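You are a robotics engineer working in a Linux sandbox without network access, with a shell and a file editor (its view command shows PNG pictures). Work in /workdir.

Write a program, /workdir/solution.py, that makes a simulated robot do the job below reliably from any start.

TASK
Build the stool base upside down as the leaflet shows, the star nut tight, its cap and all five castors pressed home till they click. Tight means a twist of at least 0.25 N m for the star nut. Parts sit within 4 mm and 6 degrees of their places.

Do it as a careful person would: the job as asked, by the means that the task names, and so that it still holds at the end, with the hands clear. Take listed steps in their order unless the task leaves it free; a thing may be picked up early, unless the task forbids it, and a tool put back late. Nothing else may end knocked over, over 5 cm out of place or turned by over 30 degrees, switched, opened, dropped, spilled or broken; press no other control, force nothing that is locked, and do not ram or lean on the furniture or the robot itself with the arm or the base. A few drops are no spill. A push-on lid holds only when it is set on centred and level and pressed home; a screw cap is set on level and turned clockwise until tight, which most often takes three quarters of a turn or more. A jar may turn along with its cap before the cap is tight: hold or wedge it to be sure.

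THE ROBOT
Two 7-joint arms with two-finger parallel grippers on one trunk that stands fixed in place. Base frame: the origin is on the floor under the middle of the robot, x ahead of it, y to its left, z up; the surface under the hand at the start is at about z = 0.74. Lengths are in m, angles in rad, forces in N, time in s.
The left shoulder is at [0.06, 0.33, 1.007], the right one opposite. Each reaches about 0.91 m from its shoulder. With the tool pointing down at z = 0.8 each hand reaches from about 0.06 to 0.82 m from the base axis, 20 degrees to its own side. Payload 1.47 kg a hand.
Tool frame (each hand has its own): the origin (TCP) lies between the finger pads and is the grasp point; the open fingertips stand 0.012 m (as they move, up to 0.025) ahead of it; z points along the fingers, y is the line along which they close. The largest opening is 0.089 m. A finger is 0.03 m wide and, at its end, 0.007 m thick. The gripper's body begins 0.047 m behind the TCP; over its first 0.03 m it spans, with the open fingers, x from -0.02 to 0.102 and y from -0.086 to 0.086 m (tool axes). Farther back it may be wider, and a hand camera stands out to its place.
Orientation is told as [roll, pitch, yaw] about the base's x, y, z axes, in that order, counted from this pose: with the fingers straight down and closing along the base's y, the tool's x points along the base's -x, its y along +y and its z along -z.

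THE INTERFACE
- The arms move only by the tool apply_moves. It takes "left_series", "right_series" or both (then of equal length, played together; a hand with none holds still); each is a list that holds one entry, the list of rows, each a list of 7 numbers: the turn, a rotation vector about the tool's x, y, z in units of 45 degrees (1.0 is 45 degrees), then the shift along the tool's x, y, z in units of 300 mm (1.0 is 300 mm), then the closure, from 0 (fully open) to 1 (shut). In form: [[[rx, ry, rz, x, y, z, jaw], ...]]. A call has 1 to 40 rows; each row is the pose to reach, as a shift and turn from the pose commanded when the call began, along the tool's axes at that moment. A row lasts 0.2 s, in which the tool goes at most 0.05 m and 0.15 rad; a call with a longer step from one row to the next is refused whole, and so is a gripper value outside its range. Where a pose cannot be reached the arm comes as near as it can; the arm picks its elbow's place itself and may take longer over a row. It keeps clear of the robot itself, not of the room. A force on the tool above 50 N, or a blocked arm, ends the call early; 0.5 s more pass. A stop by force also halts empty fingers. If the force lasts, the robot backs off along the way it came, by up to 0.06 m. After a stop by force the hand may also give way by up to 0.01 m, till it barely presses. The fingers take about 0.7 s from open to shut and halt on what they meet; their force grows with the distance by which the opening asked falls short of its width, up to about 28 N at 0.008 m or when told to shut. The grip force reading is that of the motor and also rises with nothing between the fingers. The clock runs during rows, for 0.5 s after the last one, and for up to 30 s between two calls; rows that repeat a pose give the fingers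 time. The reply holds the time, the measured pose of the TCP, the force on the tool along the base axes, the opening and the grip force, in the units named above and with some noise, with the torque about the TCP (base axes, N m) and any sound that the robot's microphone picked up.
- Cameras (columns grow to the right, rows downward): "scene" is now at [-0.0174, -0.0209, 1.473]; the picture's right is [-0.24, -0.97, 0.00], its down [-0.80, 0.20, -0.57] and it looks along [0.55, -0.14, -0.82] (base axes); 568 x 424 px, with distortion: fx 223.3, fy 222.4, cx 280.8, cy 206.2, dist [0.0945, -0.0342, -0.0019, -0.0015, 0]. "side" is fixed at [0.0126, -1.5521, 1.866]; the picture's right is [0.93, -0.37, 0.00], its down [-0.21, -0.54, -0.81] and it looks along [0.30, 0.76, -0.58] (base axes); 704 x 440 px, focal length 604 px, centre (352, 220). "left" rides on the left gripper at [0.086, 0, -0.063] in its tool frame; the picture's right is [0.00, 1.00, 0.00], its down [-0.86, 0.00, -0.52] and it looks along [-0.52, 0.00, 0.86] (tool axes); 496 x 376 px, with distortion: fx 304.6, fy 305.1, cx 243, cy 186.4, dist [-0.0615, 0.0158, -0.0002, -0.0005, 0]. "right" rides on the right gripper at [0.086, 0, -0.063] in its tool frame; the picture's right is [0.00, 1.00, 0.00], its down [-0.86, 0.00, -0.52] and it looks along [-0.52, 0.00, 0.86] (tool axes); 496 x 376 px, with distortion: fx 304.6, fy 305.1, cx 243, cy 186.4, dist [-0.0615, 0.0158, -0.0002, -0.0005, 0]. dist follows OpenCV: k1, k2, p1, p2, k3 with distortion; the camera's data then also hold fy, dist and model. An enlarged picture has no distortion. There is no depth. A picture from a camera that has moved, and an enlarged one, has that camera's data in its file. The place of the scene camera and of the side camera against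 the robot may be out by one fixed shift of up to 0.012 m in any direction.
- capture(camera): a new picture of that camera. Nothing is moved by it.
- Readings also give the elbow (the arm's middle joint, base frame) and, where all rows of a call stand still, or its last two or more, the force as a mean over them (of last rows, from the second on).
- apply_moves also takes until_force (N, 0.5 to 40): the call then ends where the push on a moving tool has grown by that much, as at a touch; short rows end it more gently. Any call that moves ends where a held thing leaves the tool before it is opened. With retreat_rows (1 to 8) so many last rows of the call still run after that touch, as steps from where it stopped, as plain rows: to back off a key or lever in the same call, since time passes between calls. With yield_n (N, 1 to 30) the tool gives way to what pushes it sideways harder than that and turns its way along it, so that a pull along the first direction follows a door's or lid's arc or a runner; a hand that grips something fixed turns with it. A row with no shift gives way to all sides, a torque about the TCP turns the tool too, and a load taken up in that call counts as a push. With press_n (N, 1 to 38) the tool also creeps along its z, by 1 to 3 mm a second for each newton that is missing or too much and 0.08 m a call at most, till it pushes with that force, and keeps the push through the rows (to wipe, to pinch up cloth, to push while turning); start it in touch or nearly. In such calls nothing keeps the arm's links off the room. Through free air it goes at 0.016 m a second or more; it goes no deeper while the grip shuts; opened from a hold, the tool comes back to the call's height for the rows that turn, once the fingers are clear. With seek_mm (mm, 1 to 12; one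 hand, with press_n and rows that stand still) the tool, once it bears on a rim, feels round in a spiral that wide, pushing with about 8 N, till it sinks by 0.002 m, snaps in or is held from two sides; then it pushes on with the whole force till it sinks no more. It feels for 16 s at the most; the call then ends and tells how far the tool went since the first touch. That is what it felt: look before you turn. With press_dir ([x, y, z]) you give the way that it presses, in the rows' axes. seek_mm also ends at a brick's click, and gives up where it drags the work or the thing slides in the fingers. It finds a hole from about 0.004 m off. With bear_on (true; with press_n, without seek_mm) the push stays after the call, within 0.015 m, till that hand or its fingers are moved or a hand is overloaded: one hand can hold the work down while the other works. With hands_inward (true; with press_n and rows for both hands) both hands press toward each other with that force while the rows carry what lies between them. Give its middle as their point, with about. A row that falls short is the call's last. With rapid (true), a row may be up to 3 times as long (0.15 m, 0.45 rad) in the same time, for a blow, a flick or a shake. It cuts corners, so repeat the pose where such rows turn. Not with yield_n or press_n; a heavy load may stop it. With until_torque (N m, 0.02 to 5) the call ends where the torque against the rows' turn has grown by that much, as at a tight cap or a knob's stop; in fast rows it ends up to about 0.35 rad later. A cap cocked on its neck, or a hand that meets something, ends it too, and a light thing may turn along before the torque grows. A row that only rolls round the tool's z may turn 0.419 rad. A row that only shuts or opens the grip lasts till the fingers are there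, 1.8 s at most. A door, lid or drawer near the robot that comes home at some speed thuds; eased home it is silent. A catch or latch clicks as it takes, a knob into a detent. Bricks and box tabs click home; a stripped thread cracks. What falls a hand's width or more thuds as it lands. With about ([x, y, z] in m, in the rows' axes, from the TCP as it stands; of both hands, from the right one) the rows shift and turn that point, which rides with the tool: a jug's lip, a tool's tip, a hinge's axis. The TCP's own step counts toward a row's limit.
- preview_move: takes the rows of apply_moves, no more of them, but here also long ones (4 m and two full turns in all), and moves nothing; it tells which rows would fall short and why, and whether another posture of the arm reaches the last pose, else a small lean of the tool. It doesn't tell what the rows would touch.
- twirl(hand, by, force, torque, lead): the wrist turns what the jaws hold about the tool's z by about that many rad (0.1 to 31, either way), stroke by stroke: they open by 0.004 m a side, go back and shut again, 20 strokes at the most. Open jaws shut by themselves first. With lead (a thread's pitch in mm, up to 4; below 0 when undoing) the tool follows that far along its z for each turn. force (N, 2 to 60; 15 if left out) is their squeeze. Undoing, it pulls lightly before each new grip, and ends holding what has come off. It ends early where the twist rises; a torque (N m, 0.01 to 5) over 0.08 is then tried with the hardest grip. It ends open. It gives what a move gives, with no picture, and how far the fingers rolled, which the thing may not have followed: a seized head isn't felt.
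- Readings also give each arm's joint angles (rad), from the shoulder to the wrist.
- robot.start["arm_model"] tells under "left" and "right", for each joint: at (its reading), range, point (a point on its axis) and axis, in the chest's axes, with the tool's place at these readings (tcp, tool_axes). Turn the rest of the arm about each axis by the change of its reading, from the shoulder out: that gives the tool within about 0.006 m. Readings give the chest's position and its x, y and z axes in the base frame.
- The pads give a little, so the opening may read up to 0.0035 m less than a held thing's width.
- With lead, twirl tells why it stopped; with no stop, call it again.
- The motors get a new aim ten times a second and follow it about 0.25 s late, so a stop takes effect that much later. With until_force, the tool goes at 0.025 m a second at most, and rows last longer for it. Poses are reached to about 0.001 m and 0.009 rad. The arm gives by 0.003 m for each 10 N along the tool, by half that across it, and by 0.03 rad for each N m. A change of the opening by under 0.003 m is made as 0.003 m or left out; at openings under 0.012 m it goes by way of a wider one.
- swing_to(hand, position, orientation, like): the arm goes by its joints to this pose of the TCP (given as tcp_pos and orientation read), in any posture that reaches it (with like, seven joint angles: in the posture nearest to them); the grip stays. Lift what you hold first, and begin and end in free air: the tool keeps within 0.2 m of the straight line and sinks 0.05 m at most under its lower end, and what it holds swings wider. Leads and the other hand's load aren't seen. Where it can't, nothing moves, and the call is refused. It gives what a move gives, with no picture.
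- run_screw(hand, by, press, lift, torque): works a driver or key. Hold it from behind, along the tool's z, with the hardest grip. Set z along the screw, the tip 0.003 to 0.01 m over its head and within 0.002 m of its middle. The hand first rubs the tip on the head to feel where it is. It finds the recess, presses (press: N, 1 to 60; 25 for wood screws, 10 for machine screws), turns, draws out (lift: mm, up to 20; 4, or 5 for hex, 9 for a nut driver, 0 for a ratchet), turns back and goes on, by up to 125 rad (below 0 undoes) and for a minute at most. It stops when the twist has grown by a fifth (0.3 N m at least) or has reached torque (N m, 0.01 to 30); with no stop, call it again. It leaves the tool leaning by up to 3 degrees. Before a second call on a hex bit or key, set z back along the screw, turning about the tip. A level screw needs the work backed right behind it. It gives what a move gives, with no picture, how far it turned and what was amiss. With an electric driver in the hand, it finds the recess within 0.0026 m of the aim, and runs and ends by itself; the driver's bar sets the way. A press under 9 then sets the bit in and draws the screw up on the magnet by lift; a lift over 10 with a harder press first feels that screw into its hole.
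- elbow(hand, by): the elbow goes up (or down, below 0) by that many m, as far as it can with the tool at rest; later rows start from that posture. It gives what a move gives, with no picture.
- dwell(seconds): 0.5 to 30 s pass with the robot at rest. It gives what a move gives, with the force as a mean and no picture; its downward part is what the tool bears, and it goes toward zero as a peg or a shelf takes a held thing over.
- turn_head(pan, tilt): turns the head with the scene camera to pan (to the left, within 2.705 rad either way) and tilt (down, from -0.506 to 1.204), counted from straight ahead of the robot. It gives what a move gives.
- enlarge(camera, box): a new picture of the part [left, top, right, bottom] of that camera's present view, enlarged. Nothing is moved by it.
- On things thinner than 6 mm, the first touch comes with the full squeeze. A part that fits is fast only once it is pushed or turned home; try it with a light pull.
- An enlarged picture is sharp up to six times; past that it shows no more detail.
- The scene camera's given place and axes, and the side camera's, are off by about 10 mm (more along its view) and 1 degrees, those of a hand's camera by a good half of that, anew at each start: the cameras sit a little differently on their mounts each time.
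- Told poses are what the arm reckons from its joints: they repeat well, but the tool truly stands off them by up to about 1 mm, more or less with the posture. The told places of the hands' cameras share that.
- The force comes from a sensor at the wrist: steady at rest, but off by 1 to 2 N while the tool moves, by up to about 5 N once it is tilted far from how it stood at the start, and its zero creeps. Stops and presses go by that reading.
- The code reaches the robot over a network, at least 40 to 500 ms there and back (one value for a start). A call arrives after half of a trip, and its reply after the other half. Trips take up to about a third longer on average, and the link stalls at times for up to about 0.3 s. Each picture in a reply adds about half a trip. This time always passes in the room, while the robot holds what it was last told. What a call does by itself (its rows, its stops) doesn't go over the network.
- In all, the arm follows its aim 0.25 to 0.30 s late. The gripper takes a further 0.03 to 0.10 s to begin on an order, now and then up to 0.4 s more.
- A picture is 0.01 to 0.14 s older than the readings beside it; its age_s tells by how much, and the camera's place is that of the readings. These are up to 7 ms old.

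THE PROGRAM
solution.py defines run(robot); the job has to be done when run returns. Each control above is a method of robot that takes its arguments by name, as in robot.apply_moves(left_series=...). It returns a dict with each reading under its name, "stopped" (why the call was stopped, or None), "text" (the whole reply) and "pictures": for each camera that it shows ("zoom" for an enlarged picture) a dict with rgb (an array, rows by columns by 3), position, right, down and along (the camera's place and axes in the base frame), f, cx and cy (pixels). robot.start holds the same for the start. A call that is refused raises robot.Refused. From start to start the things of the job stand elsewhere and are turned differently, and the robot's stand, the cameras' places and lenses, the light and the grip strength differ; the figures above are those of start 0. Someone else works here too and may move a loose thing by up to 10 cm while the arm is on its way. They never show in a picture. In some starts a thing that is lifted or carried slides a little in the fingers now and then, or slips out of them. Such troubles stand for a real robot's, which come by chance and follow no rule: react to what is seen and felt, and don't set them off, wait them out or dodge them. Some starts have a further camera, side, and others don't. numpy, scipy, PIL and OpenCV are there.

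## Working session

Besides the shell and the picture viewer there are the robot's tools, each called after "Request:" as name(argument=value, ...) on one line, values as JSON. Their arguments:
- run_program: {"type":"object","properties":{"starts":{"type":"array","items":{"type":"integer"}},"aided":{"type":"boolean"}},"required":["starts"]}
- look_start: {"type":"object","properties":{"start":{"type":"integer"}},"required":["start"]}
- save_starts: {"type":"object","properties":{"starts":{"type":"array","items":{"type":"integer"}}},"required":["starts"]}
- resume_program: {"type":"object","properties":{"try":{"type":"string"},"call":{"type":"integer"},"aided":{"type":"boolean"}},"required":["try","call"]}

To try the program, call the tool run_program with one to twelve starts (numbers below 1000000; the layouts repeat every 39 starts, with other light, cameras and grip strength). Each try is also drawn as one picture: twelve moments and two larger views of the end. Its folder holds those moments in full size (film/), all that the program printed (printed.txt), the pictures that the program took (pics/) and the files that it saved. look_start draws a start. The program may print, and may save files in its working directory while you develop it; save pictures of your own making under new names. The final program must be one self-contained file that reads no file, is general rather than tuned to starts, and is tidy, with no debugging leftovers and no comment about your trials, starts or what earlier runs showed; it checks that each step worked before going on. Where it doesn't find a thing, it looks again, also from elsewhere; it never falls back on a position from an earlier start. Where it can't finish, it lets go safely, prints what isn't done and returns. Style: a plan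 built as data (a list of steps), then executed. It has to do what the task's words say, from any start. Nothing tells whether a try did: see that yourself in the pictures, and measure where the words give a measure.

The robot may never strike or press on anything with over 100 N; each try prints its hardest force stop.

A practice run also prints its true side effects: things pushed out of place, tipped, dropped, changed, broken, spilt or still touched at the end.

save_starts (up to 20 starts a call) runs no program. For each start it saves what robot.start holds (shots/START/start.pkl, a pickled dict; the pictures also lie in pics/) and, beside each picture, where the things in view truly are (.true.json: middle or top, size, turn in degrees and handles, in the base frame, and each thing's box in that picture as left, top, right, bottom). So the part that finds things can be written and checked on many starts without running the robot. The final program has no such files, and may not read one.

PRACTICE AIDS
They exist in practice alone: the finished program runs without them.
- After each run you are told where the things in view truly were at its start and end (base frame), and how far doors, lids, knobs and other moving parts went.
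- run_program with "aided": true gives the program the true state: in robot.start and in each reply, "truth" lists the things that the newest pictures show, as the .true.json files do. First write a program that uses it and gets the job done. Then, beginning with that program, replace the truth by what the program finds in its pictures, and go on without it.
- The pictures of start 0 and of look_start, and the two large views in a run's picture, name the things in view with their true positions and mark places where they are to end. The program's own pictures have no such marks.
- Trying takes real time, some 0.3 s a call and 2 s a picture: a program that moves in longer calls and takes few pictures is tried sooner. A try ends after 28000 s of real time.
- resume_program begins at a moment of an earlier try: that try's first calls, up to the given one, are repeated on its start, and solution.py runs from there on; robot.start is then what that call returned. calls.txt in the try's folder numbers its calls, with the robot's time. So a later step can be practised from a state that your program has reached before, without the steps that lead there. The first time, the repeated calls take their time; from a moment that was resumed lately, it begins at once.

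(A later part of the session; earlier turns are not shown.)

Request:
run_program(starts=[120,122,123,135,146,126,136,148,152,153,118,121])

```text
start 120: the program ran to its end; ended at 1300 s after 608 calls; force stops 0; side effects: none; picture: runs/020_start120/film.png
truly, at the start (base frame, m): base hub middle [0.527, 0.017, 0.778], turned -76.0 degrees; base leg middle [0.372, 0.35, 0.759], turned -93.0 degrees; base leg middle [0.448, 0.158, 0.759], turned -176.0 degrees; base leg middle [0.426, 0.385, 0.759], turned 88.0 degrees; base leg middle [0.849, 0.425, 0.759], turned 84.0 degrees; base leg middle [0.612, 0.403, 0.759], turned 110.0 degrees; clamp plate middle [0.729, -0.33, 0.747], turned 82.0 degrees; hub washer middle [0.707, 0.236, 0.759], turned -102.0 degrees; star nut middle [0.626, 0.181, 0.747], turned -103.0 degrees; thread cap middle [0.702, 0.479, 0.746], turned 116.0 degrees; grey castor middle [0.602, -0.165, 0.764], turned -84.0 degrees; grey castor middle [0.43, -0.46, 0.764], turned 30.0 degrees; grey castor middle [0.66, 0.056, 0.764], turned 157.0 degrees; grey castor middle [0.418, -0.102, 0.764], turned 91.0 degrees; grey castor middle [0.658, -0.468, 0.764], turned -38.0 degrees; castor block middle [0.496, -0.325, 0.754], turned -90.0 degrees
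truly, at the end (base frame, m): base hub middle [0.531, 0.072, 0.778], turned -72.0 degrees; base leg middle [0.436, -0.002, 0.759], turned -143.0 degrees; base leg middle [0.434, 0.139, 0.759], turned 145.0 degrees; base leg middle [0.568, 0.184, 0.759], turned 72.0 degrees; base leg middle [0.652, 0.071, 0.759], turned 1.0 degrees; base leg middle [0.569, -0.044, 0.759], turned -72.0 degrees; clamp plate middle [0.531, 0.07, 0.785], turned -158.0 degrees; hub washer middle [0.531, 0.07, 0.792], turned 56.0 degrees; star nut middle [0.532, 0.07, 0.801], turned -107.0 degrees; thread cap middle [0.532, 0.07, 0.815], turned 76.0 degrees; grey castor middle [0.37, 0.167, 0.789], turned -99.0 degrees; grey castor middle [0.58, -0.125, 0.789], turned -140.0 degrees; grey castor middle [0.583, 0.242, 0.789], turned -120.0 degrees; grey castor middle [0.378, -0.063, 0.789], turned -80.0 degrees; grey castor middle [0.711, 0.072, 0.789], turned 180.0 degrees; castor block middle [0.496, -0.325, 0.754], turned -90.0 degrees
drop the five legs into the hub: the fingers did not close on the leg
all steps are done

start 122: the program ran to its end; ended at 1814 s after 746 calls; force stops 0; side effects: none; picture: runs/020_start122/film.png
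truly, at the start (base frame, m): base hub middle [0.604, 0.048, 0.778], turned -166.0 degrees; base leg middle [0.371, 0.406, 0.759], turned 87.0 degrees; base leg middle [0.441, 0.38, 0.759], turned -86.0 degrees; base leg middle [0.598, 0.162, 0.759], turned -4.0 degrees; base leg middle [0.517, 0.401, 0.759], turned 99.0 degrees; base leg middle [0.604, 0.304, 0.759], turned 77.0 degrees; clamp plate middle [0.617, -0.373, 0.747], turned 176.0 degrees; hub washer middle [0.684, 0.29, 0.759], turned -90.0 degrees; star nut middle [0.793, 0.44, 0.747], turned 29.0 degrees; thread cap middle [0.68, 0.48, 0.746], turned -137.0 degrees; grey castor middle [0.595, -0.094, 0.764], turned -28.0 degrees; grey castor middle [0.483, -0.49, 0.764], turned 172.0 degrees; grey castor middle [0.431, -0.036, 0.764], turned -114.0 degrees; grey castor middle [0.544, -0.202, 0.764], turned 5.0 degrees; grey castor middle [0.346, -0.387, 0.78], turned 15.0 degrees; castor block middle [0.438, -0.329, 0.754], turned -90.0 degrees
truly, at the end (base frame, m): base hub middle [0.526, 0.051, 0.778], turned -33.0 degrees; base leg middle [0.496, -0.066, 0.759], turned -105.0 degrees; base leg middle [0.408, 0.043, 0.759], turned -177.0 degrees; base leg middle [0.485, 0.161, 0.759], turned 111.0 degrees; base leg middle [0.629, -0.015, 0.759], turned -33.0 degrees; base leg middle [0.62, 0.125, 0.759], turned 39.0 degrees; clamp plate middle [0.528, 0.05, 0.785], turned 134.0 degrees; hub washer middle [0.527, 0.05, 0.792], turned -11.0 degrees; star nut middle [0.528, 0.049, 0.801], turned 179.0 degrees; thread cap middle [0.528, 0.049, 0.815], turned 47.0 degrees; grey castor middle [0.485, -0.152, 0.789], turned -60.0 degrees; grey castor middle [0.677, -0.061, 0.789], turned -162.0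 degrees; grey castor middle [0.321, 0.029, 0.789], turned -142.0 degrees; grey castor middle [0.676, 0.188, 0.789], turned 99.0 degrees; grey castor middle [0.462, 0.247, 0.789], turned 78.0 degrees; castor block middle [0.442, -0.327, 0.754], turned -89.0 degrees
drop the five legs into the hub: the fingers met something on their way down to the leg
press the five castors home: the fingers met something on their way down to the castor
all steps are done

start 123: the program ran to its end; ended at 1441 s after 659 calls; force stops 0; side effects: none; picture: runs/020_start123/film.png
truly, at the start (base frame, m): base hub middle [0.484, 0.031, 0.778], turned -90.0 degrees; base leg middle [0.71, 0.176, 0.759], turned 4.0 degrees; base leg middle [0.391, 0.275, 0.759], turned 83.0 degrees; base leg middle [0.54, 0.203, 0.759], turned 59.0 degrees; base leg middle [0.876, 0.291, 0.759], turned 97.0 degrees; base leg middle [0.569, 0.394, 0.759], turned 103.0 degrees; clamp plate middle [0.647, -0.059, 0.747], turned -52.0 degrees; hub washer middle [0.759, 0.322, 0.759], turned -89.0 degrees; star nut middle [0.443, 0.421, 0.747], turned -82.0 degrees; thread cap middle [0.651, 0.368, 0.746], turned -93.0 degrees; grey castor middle [0.425, -0.467, 0.764], turned -78.0 degrees; grey castor middle [0.501, -0.475, 0.764], turned 123.0 degrees; grey castor middle [0.646, -0.283, 0.764], turned 179.0 degrees; grey castor middle [0.708, -0.447, 0.764], turned 179.0 degrees; grey castor middle [0.551, -0.248, 0.779], turned -91.0 degrees; castor block middle [0.496, -0.325, 0.754], turned -90.0 degrees
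truly, at the end (base frame, m): base hub middle [0.538, -0.001, 0.778], turned 143.0 degrees; base leg middle [0.438, -0.068, 0.759], turned -145.0 degrees; base leg middle [0.576, 0.114, 0.759], turned 71.0 degrees; base leg middle [0.441, 0.073, 0.759], turned 143.0 degrees; base leg middle [0.656, -0.002, 0.759], turned -1.0 degrees; base leg middle [0.571, -0.114, 0.759], turned -73.0 degrees; clamp plate middle [0.537, 0.001, 0.785], turned -86.0 degrees; hub washer middle [0.536, 0.001, 0.792], turned 163.0 degrees; star nut middle [0.536, 0.001, 0.801], turned -108.0 degrees; thread cap middle [0.536, 0.001, 0.815], turned -114.0 degrees; grey castor middle [0.716, -0.008, 0.789], turned -162.0 degrees; grey castor middle [0.598, 0.169, 0.789], turned -100.0 degrees; grey castor middle [0.378, -0.126, 0.789], turned -82.0 degrees; grey castor middle [0.396, 0.123, 0.789], turned 18.0 degrees; grey castor middle [0.58, -0.196, 0.789], turned -141.0 degrees; castor block middle [0.496, -0.325, 0.754], turned -90.0 degrees
drop the five legs into the hub: the leg slipped out of the fingers
all steps are done

start 135: the program ran to its end; ended at 1689 s after 672 calls; force stops 0; side effects: none; picture: runs/020_start135/film.png
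truly, at the start (base frame, m): base hub middle [0.523, -0.161, 0.778], turned 174.0 degrees; base leg middle [0.361, 0.196, 0.759], turned 99.0 degrees; base leg middle [0.591, 0.049, 0.759], turned 108.0 degrees; base leg middle [0.508, 0.286, 0.759], turned -85.0 degrees; base leg middle [0.39, -0.048, 0.759], turned -68.0 degrees; base leg middle [0.698, -0.07, 0.759], turned 69.0 degrees; clamp plate middle [0.645, -0.479, 0.747], turned -126.0 degrees; hub washer middle [0.593, 0.229, 0.759], turned -96.0 degrees; star nut middle [0.777, 0.259, 0.747], turned 165.0 degrees; thread cap middle [0.612, 0.301, 0.754], turned 128.0 degrees; grey castor middle [0.681, -0.29, 0.764], turned 31.0 degrees; grey castor middle [0.562, -0.279, 0.764], turned -107.0 degrees; grey castor middle [0.496, -0.31, 0.764], turned -78.0 degrees; grey castor middle [0.37, -0.223, 0.764], turned -25.0 degrees; grey castor middle [0.463, -0.565, 0.764], turned 40.0 degrees; castor block middle [0.446, -0.425, 0.754], turned -90.0 degrees
truly, at the end (base frame, m): base hub middle [0.48, -0.016, 0.778], turned -1.0 degrees; base leg middle [0.602, -0.017, 0.759], turned -1.0 degrees; base leg middle [0.521, 0.097, 0.759], turned 71.0 degrees; base leg middle [0.385, 0.055, 0.759], turned 144.0 degrees; base leg middle [0.385, -0.086, 0.759], turned -144.0 degrees; base leg middle [0.518, -0.131, 0.759], turned -72.0 degrees; clamp plate middle [0.482, -0.015, 0.785], turned -121.0 degrees; hub washer middle [0.483, -0.017, 0.792], turned 146.0 degrees; star nut middle [0.482, -0.016, 0.801], turned -168.0 degrees; thread cap middle [0.482, -0.016, 0.815], turned 29.0 degrees; grey castor middle [0.553, -0.212, 0.789], turned -40.0 degrees; grey castor middle [0.689, -0.008, 0.789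], turned 39.0 degrees; grey castor middle [0.56, 0.163, 0.789], turned -18.0 degrees; grey castor middle [0.326, -0.145, 0.789], turned -81.0 degrees; grey castor middle [0.34, 0.099, 0.789], turned -1.0 degrees; castor block middle [0.446, -0.425, 0.754], turned -90.0 degrees
drop the five legs into the hub: the leg slipped out of the fingers
lay the clamp plate over the stud: the plate slipped out of the fingers
all steps are done

start 146: the program ran to its end; ended at 1265 s after 568 calls; force stops 0; side effects: none; picture: runs/020_start146/film.png
truly, at the start (base frame, m): base hub middle [0.428, 0.065, 0.778], turned 84.0 degrees; base leg middle [0.352, 0.374, 0.759], turned -86.0 degrees; base leg middle [0.447, 0.367, 0.759], turned 109.0 degrees; base leg middle [0.648, 0.111, 0.759], turned -180.0 degrees; base leg middle [0.682, 0.507, 0.759], turned -3.0 degrees; base leg middle [0.547, 0.339, 0.759], turned -77.0 degrees; clamp plate middle [0.745, -0.281, 0.747], turned 92.0 degrees; hub washer middle [0.736, 0.291, 0.759], turned -120.0 degrees; star nut middle [0.752, 0.393, 0.751], turned -104.0 degrees; thread cap middle [0.65, 0.204, 0.746], turned 45.0 degrees; grey castor middle [0.36, -0.066, 0.764], turned 2.0 degrees; grey castor middle [0.613, -0.185, 0.764], turned 4.0 degrees; grey castor middle [0.563, -0.052, 0.764], turned 21.0 degrees; grey castor middle [0.64, -0.422, 0.764], turned -167.0 degrees; grey castor middle [0.416, -0.161, 0.764], turned -93.0 degrees; castor block middle [0.446, -0.325, 0.754], turned -90.0 degrees
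truly, at the end (base frame, m): base hub middle [0.524, 0.011, 0.778], turned 40.0 degrees; base leg middle [0.497, -0.103, 0.759], turned -104.0 degrees; base leg middle [0.618, 0.09, 0.759], turned 40.0 degrees; base leg middle [0.482, 0.124, 0.759], turned 111.0 degrees; base leg middle [0.628, -0.051, 0.759], turned -32.0 degrees; base leg middle [0.406, 0.004, 0.759], turned -176.0 degrees; clamp plate middle [0.526, 0.012, 0.785], turned 70.0 degrees; hub washer middle [0.526, 0.013, 0.792], turned 138.0 degrees; star nut middle [0.526, 0.013, 0.801], turned 177.0 degrees; thread cap middle [0.526, 0.013, 0.815], turned 104.0 degrees; grey castor middle [0.452, 0.179, 0.789], turned -101.0 degrees; grey castor middle [0.486, -0.19, 0.789], turned -62.0 degrees; grey castor middle [0.676, -0.096, 0.789], turned -162.0 degrees; grey castor middle [0.672, 0.154, 0.789], turned 99.0 degrees; grey castor middle [0.343, -0.011, 0.789], turned -42.0 degrees; castor block middle [0.446, -0.325, 0.754], turned -90.0 degrees
all steps are done

start 126: the program ran to its end; ended at 1556 s after 606 calls; force stops 0; side effects: none; picture: runs/020_start126/film.png
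truly, at the start (base frame, m): base hub middle [0.406, -0.061, 0.778], turned -179.0 degrees; base leg middle [0.342, 0.336, 0.759], turned 86.0 degrees; base leg middle [0.474, 0.451, 0.759], turned -128.0 degrees; base leg middle [0.608, 0.412, 0.759], turned 87.0 degrees; base leg middle [0.795, 0.294, 0.759], turned 95.0 degrees; base leg middle [0.573, 0.091, 0.759], turned -179.0 degrees; clamp plate middle [0.6, -0.051, 0.747], turned 61.0 degrees; hub washer middle [0.677, 0.3, 0.759], turned -96.0 degrees; star nut middle [0.626, 0.194, 0.747], turned -164.0 degrees; thread cap middle [0.486, 0.187, 0.746], turned -110.0 degrees; grey castor middle [0.377, -0.477, 0.764], turned -18.0 degrees; grey castor middle [0.698, -0.349, 0.764], turned 20.0 degrees; grey castor middle [0.447, -0.179, 0.764], turned 68.0 degrees; grey castor middle [0.506, -0.493, 0.764], turned -19.0 degrees; grey castor middle [0.596, -0.28, 0.764], turned -39.0 degrees; peg board middle [0.684, 0.365, 0.752], turned -96.0 degrees
truly, at the end (base frame, m): base hub middle [0.49, 0.013, 0.778], turned -146.0 degrees; base leg middle [0.393, 0.085, 0.759], turned 142.0 degrees; base leg middle [0.389, -0.056, 0.759], turned -145.0 degrees; base leg middle [0.608, 0.007, 0.759], turned -3.0 degrees; base leg middle [0.52, -0.103, 0.759], turned -74.0 degrees; base leg middle [0.528, 0.125, 0.759], turned 71.0 degrees; clamp plate middle [0.488, 0.013, 0.785], turned -56.0 degrees; hub washer middle [0.487, 0.012, 0.792], turned -35.0 degrees; star nut middle [0.488, 0.012, 0.801], turned -23.0 degrees; thread cap middle [0.488, 0.012, 0.815], turned -12.0 degrees; grey castor middle [0.336, 0.116, 0.789], turned -81.0 degrees; grey castor middle [0.56, 0.209, 0.789], turned 62.0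 degrees; grey castor middle [0.552, -0.186, 0.789], turned -42.0 degrees; grey castor middle [0.691, 0.017, 0.789], turned 58.0 degrees; grey castor middle [0.33, -0.114, 0.789], turned -78.0 degrees; castor block middle [0.446, -0.325, 0.754], turned -90.0 degrees
all steps are done

start 136: the program ran to its end; ended at 1096 s after 488 calls; force stops 0; side effects: none; picture: runs/020_start136/film.png
truly, at the start (base frame, m): base hub middle [0.625, 0.022, 0.778], turned 138.0 degrees; base leg middle [0.458, 0.075, 0.759], turned 78.0 degrees; base leg middle [0.506, 0.306, 0.759], turned 167.0 degrees; base leg middle [0.511, 0.437, 0.759], turned 158.0 degrees; base leg middle [0.642, 0.28, 0.759], turned -85.0 degrees; base leg middle [0.709, 0.334, 0.759], turned 90.0 degrees; clamp plate middle [0.745, -0.158, 0.747], turned 88.0 degrees; hub washer middle [0.816, 0.314, 0.759], turned -87.0 degrees; star nut middle [0.762, -0.008, 0.747], turned 61.0 degrees; thread cap middle [0.825, 0.136, 0.746], turned -88.0 degrees; grey castor middle [0.511, -0.199, 0.764], turned -98.0 degrees; grey castor middle [0.585, -0.122, 0.764], turned 108.0 degrees; grey castor middle [0.654, -0.305, 0.779], turned -152.0 degrees; grey castor middle [0.467, -0.099, 0.764], turned 73.0 degrees; grey castor middle [0.689, -0.501, 0.764], turned -175.0 degrees; castor block middle [0.546, -0.325, 0.754], turned -90.0 degrees
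truly, at the end (base frame, m): base hub middle [0.555, 0.268, 0.778], turned 136.0 degrees; base leg middle [0.573, 0.152, 0.759], turned -80.0 degrees; base leg middle [0.447, 0.214, 0.759], turned -152.0 degrees; base leg middle [0.467, 0.353, 0.759], turned 136.0 degrees; base leg middle [0.672, 0.253, 0.759], turned -8.0 degrees; base leg middle [0.606, 0.377, 0.759], turned 64.0 degrees; clamp plate middle [0.553, 0.27, 0.785], turned -176.0 degrees; hub washer middle [0.553, 0.27, 0.793], turned 110.0 degrees; star nut middle [0.762, -0.008, 0.747], turned 61.0 degrees; thread cap middle [0.825, 0.136, 0.746], turned -88.0 degrees; grey castor middle [0.511, -0.199, 0.764], turned -98.0 degrees; grey castor middle [0.579, -0.124, 0.764], turned 112.0 degrees; grey castor middle [0.654, -0.305, 0.779], turned -152.0 degrees; grey castor middle [0.467, -0.099, 0.764], turned 73.0 degrees; grey castor middle [0.689, -0.501, 0.764], turned -175.0 degrees
lay the washer on the plate: the washer slipped out of the fingers
lay the washer on the plate: the washer slipped out of the fingers
lay the washer on the plate: there is no way to take hold of the washer
lay the washer on the plate: the washer slipped out of the fingers
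lay the washer on the plate: the base is not where it was seen
lay the washer on the plate: the base was not found again
not done: lay the washer on the plate; set the star nut on the stud; screw the star nut tight; press the cap home; press the five castors home

start 148: the program ran to its end; ended at 2100 s after 833 calls; force stops 0; side effects: sb castor3 on the floor; picture: runs/020_start148/film.png
truly, at the start (base frame, m): base hub middle [0.473, -0.021, 0.778], turned 38.0 degrees; base leg middle [0.355, 0.292, 0.759], turned -92.0 degrees; base leg middle [0.428, 0.265, 0.759], turned 87.0 degrees; base leg middle [0.489, 0.35, 0.759], turned 89.0 degrees; base leg middle [0.549, 0.302, 0.759], turned 85.0 degrees; base leg middle [0.62, 0.308, 0.759], turned 91.0 degrees; clamp plate middle [0.718, -0.41, 0.747], turned 117.0 degrees; hub washer middle [0.694, 0.176, 0.759], turned -85.0 degrees; star nut middle [0.608, 0.129, 0.747], turned 162.0 degrees; thread cap middle [0.686, 0.271, 0.754], turned -22.0 degrees; grey castor middle [0.485, -0.171, 0.764], turned 134.0 degrees; grey castor middle [0.377, -0.173, 0.764], turned -136.0 degrees; grey castor middle [0.346, -0.061, 0.764], turned 177.0 degrees; grey castor middle [0.619, -0.274, 0.764], turned -44.0 degrees; grey castor middle [0.653, -0.149, 0.764], turned 119.0 degrees; castor block middle [0.446, -0.375, 0.754], turned -90.0 degrees
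truly, at the end (base frame, m): base hub middle [0.5, -0.029, 0.778], turned -60.0 degrees; base leg middle [0.618, -0.006, 0.759], turned 12.0 degrees; base leg middle [0.514, 0.088, 0.759], turned 84.0 degrees; base leg middle [0.421, -0.12, 0.759], turned -132.0 degrees; base leg middle [0.561, -0.135, 0.759], turned -60.0 degrees; base leg middle [0.392, 0.018, 0.759], turned 156.0 degrees; clamp plate middle [0.502, -0.031, 0.785], turned -172.0 degrees; hub washer middle [0.501, -0.031, 0.792], turned 109.0 degrees; star nut middle [0.501, -0.031, 0.801], turned -175.0 degrees; thread cap middle [0.501, -0.031, 0.815], turned -50.0 degrees; grey castor middle [0.529, 0.149, 0.789], turned -68.0 degrees; grey castor middle [0.377, -0.19, 0.789], turned -68.0 degrees; grey castor middle [0.572, -0.657, 0.025], turned 115.0 degrees; grey castor middle [0.337, 0.042, 0.789], turned -28.0 degrees; grey castor middle [0.614, -0.202, 0.789], turned -8.0 degrees; castor block middle [0.446, -0.375, 0.754], turned -90.0 degrees
drop the five legs into the hub: the fingers met something on their way down to the leg
press the five castors home: the castor slipped out of the fingers
press the five castors home: the castor slipped out of the fingers
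press the five castors home: no castor was found
press the five castors home: no castor was found
press the five castors home: no castor was found
press the five castors home: no castor was found
press the five castors home: no castor was found
press the five castors home: no castor was found
not done: press the five castors home

start 152: the program ran to its end; ended at 1395 s after 652 calls; force stops 0; side effects: none; picture: runs/020_start152/film.png
truly, at the start (base frame, m): base hub middle [0.644, -0.101, 0.778], turned 84.0 degrees; base leg middle [0.347, 0.073, 0.759], turned 66.0 degrees; base leg middle [0.397, 0.354, 0.759], turned -68.0 degrees; base leg middle [0.487, 0.404, 0.759], turned 92.0 degrees; base leg middle [0.56, 0.476, 0.759], turned 95.0 degrees; base leg middle [0.546, 0.129, 0.759], turned -33.0 degrees; clamp plate middle [0.676, -0.352, 0.747], turned 69.0 degrees; hub washer middle [0.673, 0.325, 0.759], turned -89.0 degrees; star nut middle [0.635, 0.456, 0.752], turned 138.0 degrees; thread cap middle [0.774, 0.324, 0.746], turned 132.0 degrees; grey castor middle [0.466, -0.474, 0.764], turned 122.0 degrees; grey castor middle [0.353, -0.495, 0.764], turned -84.0 degrees; grey castor middle [0.48, -0.016, 0.764], turned 64.0 degrees; grey castor middle [0.426, -0.205, 0.764], turned 21.0 degrees; grey castor middle [0.332, -0.154, 0.764], turned -171.0 degrees; castor block middle [0.446, -0.325, 0.754], turned -90.0 degrees
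truly, at the end (base frame, m): base hub middle [0.526, -0.009, 0.778], turned 44.0 degrees; base leg middle [0.474, 0.1, 0.759], turned 116.0 degrees; base leg middle [0.613, 0.076, 0.759], turned 45.0 degrees; base leg middle [0.634, -0.064, 0.759], turned -28.0 degrees; base leg middle [0.507, -0.126, 0.759], turned -100.0 degrees; base leg middle [0.409, -0.024, 0.759], turned -172.0 degrees; clamp plate middle [0.528, -0.007, 0.785], turned 34.0 degrees; hub washer middle [0.527, -0.008, 0.792], turned 93.0 degrees; star nut middle [0.528, -0.008, 0.801], turned 114.0 degrees; thread cap middle [0.528, -0.008, 0.815], turned 176.0 degrees; grey castor middle [0.485, -0.186, 0.789], turned 123.0 degrees; grey castor middle [0.668, 0.144, 0.789], turned 84.0 degrees; grey castor middle [0.439, 0.151, 0.789], turned -97.0 degrees; grey castor middle [0.347, -0.044, 0.789], turned -37.0 degrees; grey castor middle [0.714, -0.092, 0.789], turned 26.0 degrees; castor block middle [0.446, -0.325, 0.754], turned -90.0 degrees
press the five castors home: the left hand did not get where it was sent (stopped in row 3 (left hand): the held thing left the tool; the commanded pose is now the measured one)
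press the five castors home: the castor slipped out of the fingers
all steps are done

start 153: the program ran to its end; ended at 1398 s after 579 calls; force stops 0; side effects: none; picture: runs/020_start153/film.png
truly, at the start (base frame, m): base hub middle [0.674, 0.0, 0.778], turned -155.0 degrees; base leg middle [0.581, 0.179, 0.759], turned 26.0 degrees; base leg middle [0.402, 0.183, 0.759], turned 84.0 degrees; base leg middle [0.5, 0.367, 0.759], turned 97.0 degrees; base leg middle [0.585, 0.446, 0.759], turned -96.0 degrees; base leg middle [0.674, 0.367, 0.759], turned 90.0 degrees; clamp plate middle [0.726, -0.331, 0.747], turned 13.0 degrees; hub washer middle [0.738, 0.308, 0.759], turned -90.0 degrees; star nut middle [0.745, 0.225, 0.747], turned 44.0 degrees; thread cap middle [0.737, 0.12, 0.746], turned 85.0 degrees; grey castor middle [0.586, -0.401, 0.779], turned 59.0 degrees; grey castor middle [0.597, -0.194, 0.764], turned 140.0 degrees; grey castor middle [0.784, -0.192, 0.764], turned -124.0 degrees; grey castor middle [0.489, -0.503, 0.764], turned -12.0 degrees; grey castor middle [0.522, -0.106, 0.764], turned 91.0 degrees; castor block middle [0.496, -0.325, 0.754], turned -90.0 degrees
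truly, at the end (base frame, m): base hub middle [0.562, 0.024, 0.778], turned 156.0 degrees; base leg middle [0.574, 0.144, 0.759], turned 83.0 degrees; base leg middle [0.45, 0.074, 0.759], turned 156.0 degrees; base leg middle [0.619, -0.079, 0.759], turned -60.0 degrees; base leg middle [0.477, -0.062, 0.759], turned -134.0 degrees; base leg middle [0.677, 0.048, 0.759], turned 11.0 degrees; clamp plate middle [0.559, 0.025, 0.785], turned 124.0 degrees; hub washer middle [0.559, 0.025, 0.792], turned 126.0 degrees; star nut middle [0.559, 0.025, 0.801], turned 31.0 degrees; thread cap middle [0.559, 0.025, 0.815], turned -84.0 degrees; grey castor middle [0.765, 0.055, 0.789], turned -27.0 degrees; grey castor middle [0.387, 0.09, 0.789], turned -70.0 degrees; grey castor middle [0.643, -0.153, 0.789], turned -148.0 degrees; grey castor middle [0.582, 0.234, 0.789], turned 93.0 degrees; grey castor middle [0.441, -0.114, 0.789], turned 11.0 degrees; castor block middle [0.496, -0.325, 0.754], turned -90.0 degrees
all steps are done

start 118: the program ran to its end; ended at 1431 s after 600 calls; force stops 0; side effects: none; picture: runs/020_start118/film.png
truly, at the start (base frame, m): base hub middle [0.456, -0.099, 0.778], turned 88.0 degrees; base leg middle [0.367, 0.12, 0.759], turned -78.0 degrees; base leg middle [0.285, 0.228, 0.759], turned -79.0 degrees; base leg middle [0.468, 0.083, 0.759], turned -94.0 degrees; base leg middle [0.617, -0.096, 0.759], turned -59.0 degrees; base leg middle [0.503, 0.331, 0.759], turned -106.0 degrees; clamp plate middle [0.646, -0.533, 0.747], turned -169.0 degrees; hub washer middle [0.629, 0.138, 0.759], turned -100.0 degrees; star nut middle [0.783, 0.27, 0.747], turned -146.0 degrees; thread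 cap middle [0.535, 0.018, 0.746], turned 83.0 degrees; grey castor middle [0.36, -0.323, 0.764], turned -108.0 degrees; grey castor middle [0.476, -0.28, 0.764], turned 29.0 degrees; grey castor middle [0.579, -0.279, 0.764], turned 58.0 degrees; grey castor middle [0.309, -0.1, 0.764], turned -92.0 degrees; grey castor middle [0.499, -0.379, 0.764], turned -36.0 degrees; castor block middle [0.401, -0.489, 0.754], turned -96.0 degrees
truly, at the end (base frame, m): base hub middle [0.463, -0.084, 0.778], turned 86.0 degrees; base leg middle [0.579, -0.051, 0.759], turned 15.0 degrees; base leg middle [0.527, -0.183, 0.759], turned -57.0 degrees; base leg middle [0.472, 0.038, 0.759], turned 86.0 degrees; base leg middle [0.386, -0.173, 0.759], turned -130.0 degrees; base leg middle [0.352, -0.037, 0.759], turned 158.0 degrees; clamp plate middle [0.462, -0.082, 0.785], turned -30.0 degrees; hub washer middle [0.463, -0.082, 0.792], turned -42.0 degrees; star nut middle [0.463, -0.082, 0.801], turned 4.0 degrees; thread cap middle [0.463, -0.082, 0.815], turned 158.0 degrees; grey castor middle [0.655, -0.016, 0.789], turned 75.0 degrees; grey castor middle [0.293, -0.019, 0.789], turned -45.0 degrees; grey castor middle [0.344, -0.245, 0.789], turned -65.0 degrees; grey castor middle [0.486, 0.126, 0.789], turned 56.0 degrees; grey castor middle [0.556, -0.235, 0.789], turned 136.0 degrees; castor block middle [0.401, -0.489, 0.754], turned -96.0 degrees
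all steps are done

start 121: the program ran to its end; ended at 1477 s after 663 calls; force stops 0; side effects: none; picture: runs/020_start121/film.png
truly, at the start (base frame, m): base hub middle [0.649, -0.004, 0.778], turned 42.0 degrees; base leg middle [0.387, 0.389, 0.759], turned -100.0 degrees; base leg middle [0.446, 0.095, 0.759], turned 7.0 degrees; base leg middle [0.484, 0.368, 0.759], turned -82.0 degrees; base leg middle [0.559, 0.264, 0.759], turned 89.0 degrees; base leg middle [0.615, 0.336, 0.759], turned -88.0 degrees; clamp plate middle [0.673, -0.459, 0.747], turned 145.0 degrees; hub washer middle [0.694, 0.255, 0.759], turned -89.0 degrees; star nut middle [0.799, 0.321, 0.747], turned -65.0 degrees; thread cap middle [0.685, 0.172, 0.746], turned -98.0 degrees; grey castor middle [0.44, -0.077, 0.764], turned 54.0 degrees; grey castor middle [0.519, -0.524, 0.764], turned 121.0 degrees; grey castor middle [0.483, -0.244, 0.764], turned -84.0 degrees; grey castor middle [0.361, -0.171, 0.764], turned -75.0 degrees; grey castor middle [0.575, -0.215, 0.764], turned -15.0 degrees; castor block middle [0.446, -0.375, 0.754], turned -90.0 degrees
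truly, at the end (base frame, m): base hub middle [0.526, 0.023, 0.778], turned -95.0 degrees; base leg middle [0.516, -0.098, 0.759], turned -95.0 degrees; base leg middle [0.464, 0.124, 0.759], turned 121.0 degrees; base leg middle [0.636, -0.026, 0.759], turned -23.0 degrees; base leg middle [0.605, 0.111, 0.759], turned 49.0 degrees; base leg middle [0.409, -0.007, 0.759], turned -166.0 degrees; clamp plate middle [0.526, 0.022, 0.785], turned -106.0 degrees; hub washer middle [0.525, 0.022, 0.792], turned 81.0 degrees; star nut middle [0.526, 0.021, 0.801], turned 128.0 degrees; thread cap middle [0.526, 0.021, 0.815], turned -7.0 degrees; grey castor middle [0.35, -0.032, 0.789], turned -30.0 degrees; grey castor middle [0.69, -0.058, 0.789], turned -171.0 degrees; grey castor middle [0.435, 0.199, 0.789], turned 49.0 degrees; grey castor middle [0.654, 0.183, 0.789], turned 90.0 degrees; grey castor middle [0.516, -0.187, 0.789], turned -66.0 degrees; castor block middle [0.446, -0.375, 0.754], turned -90.0 degrees
press the five castors home: a leg is not where it was fitted
all steps are done
```

```bash
cd /workdir; ls runs | tail -15; wc -l dev/src/*.py
```

```text
017_start0
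018_start0
019_start0
020_start118
020_start120
020_start121
020_start122
020_start123
020_start126
020_start135
020_start136
020_start146
020_start148
020_start152
020_start153
   127 dev/src/10_head.py
    83 dev/src/15_debug.py
   191 dev/src/20_shapes.py
   232 dev/src/30_vision.py
   325 dev/src/35_bench.py
    79 dev/src/40_arms.py
   254 dev/src/45_hands.py
   325 dev/src/50_plan.py
   263 dev/src/60_seeing.py
   148 dev/src/70_handling.py
   267 dev/src/80_steps.py
    80 dev/src/90_run.py
  2374 total
```

```bash
cd /workdir; cat runs/020_start136/printed.txt | head -150; ls runs/020_start136 | head -30
```

```text
lay the washer on the plate: the washer slipped out of the fingers
lay the washer on the plate: the washer slipped out of the fingers
lay the washer on the plate: there is no way to take hold of the washer
lay the washer on the plate: the washer slipped out of the fingers
lay the washer on the plate: the base is not where it was seen
lay the washer on the plate: the base was not found again
not done: lay the washer on the plate; set the star nut on the stud; screw the star nut tight; press the cap home; press the five castors home
calls.txt
f0005_cal.pkl
f0016_cal.pkl
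f0020_cal.pkl
f0022_cal.pkl
f0024_cal.pkl
f0026_cal.pkl
f0028_cal.pkl
f0031_cal.pkl
f0033_cal.pkl
f0035_cal.pkl
f0037_cal.pkl
f0039_cal.pkl
f0043_exam.pkl
f0046_exam.pkl
f0049_hover.pkl
f0054_load.pkl
f0058_load.pkl
f0066_exam.pkl
f0068_exam.pkl
f0071_hover.pkl
f0076_load.pkl
f0082_base.pkl
f0082_load.pkl
f0084_base.pkl
f0084_load.pkl
f0086_base.pkl
f0086_load.pkl
f0090_leg.pkl
f0090_seat.pkl
```

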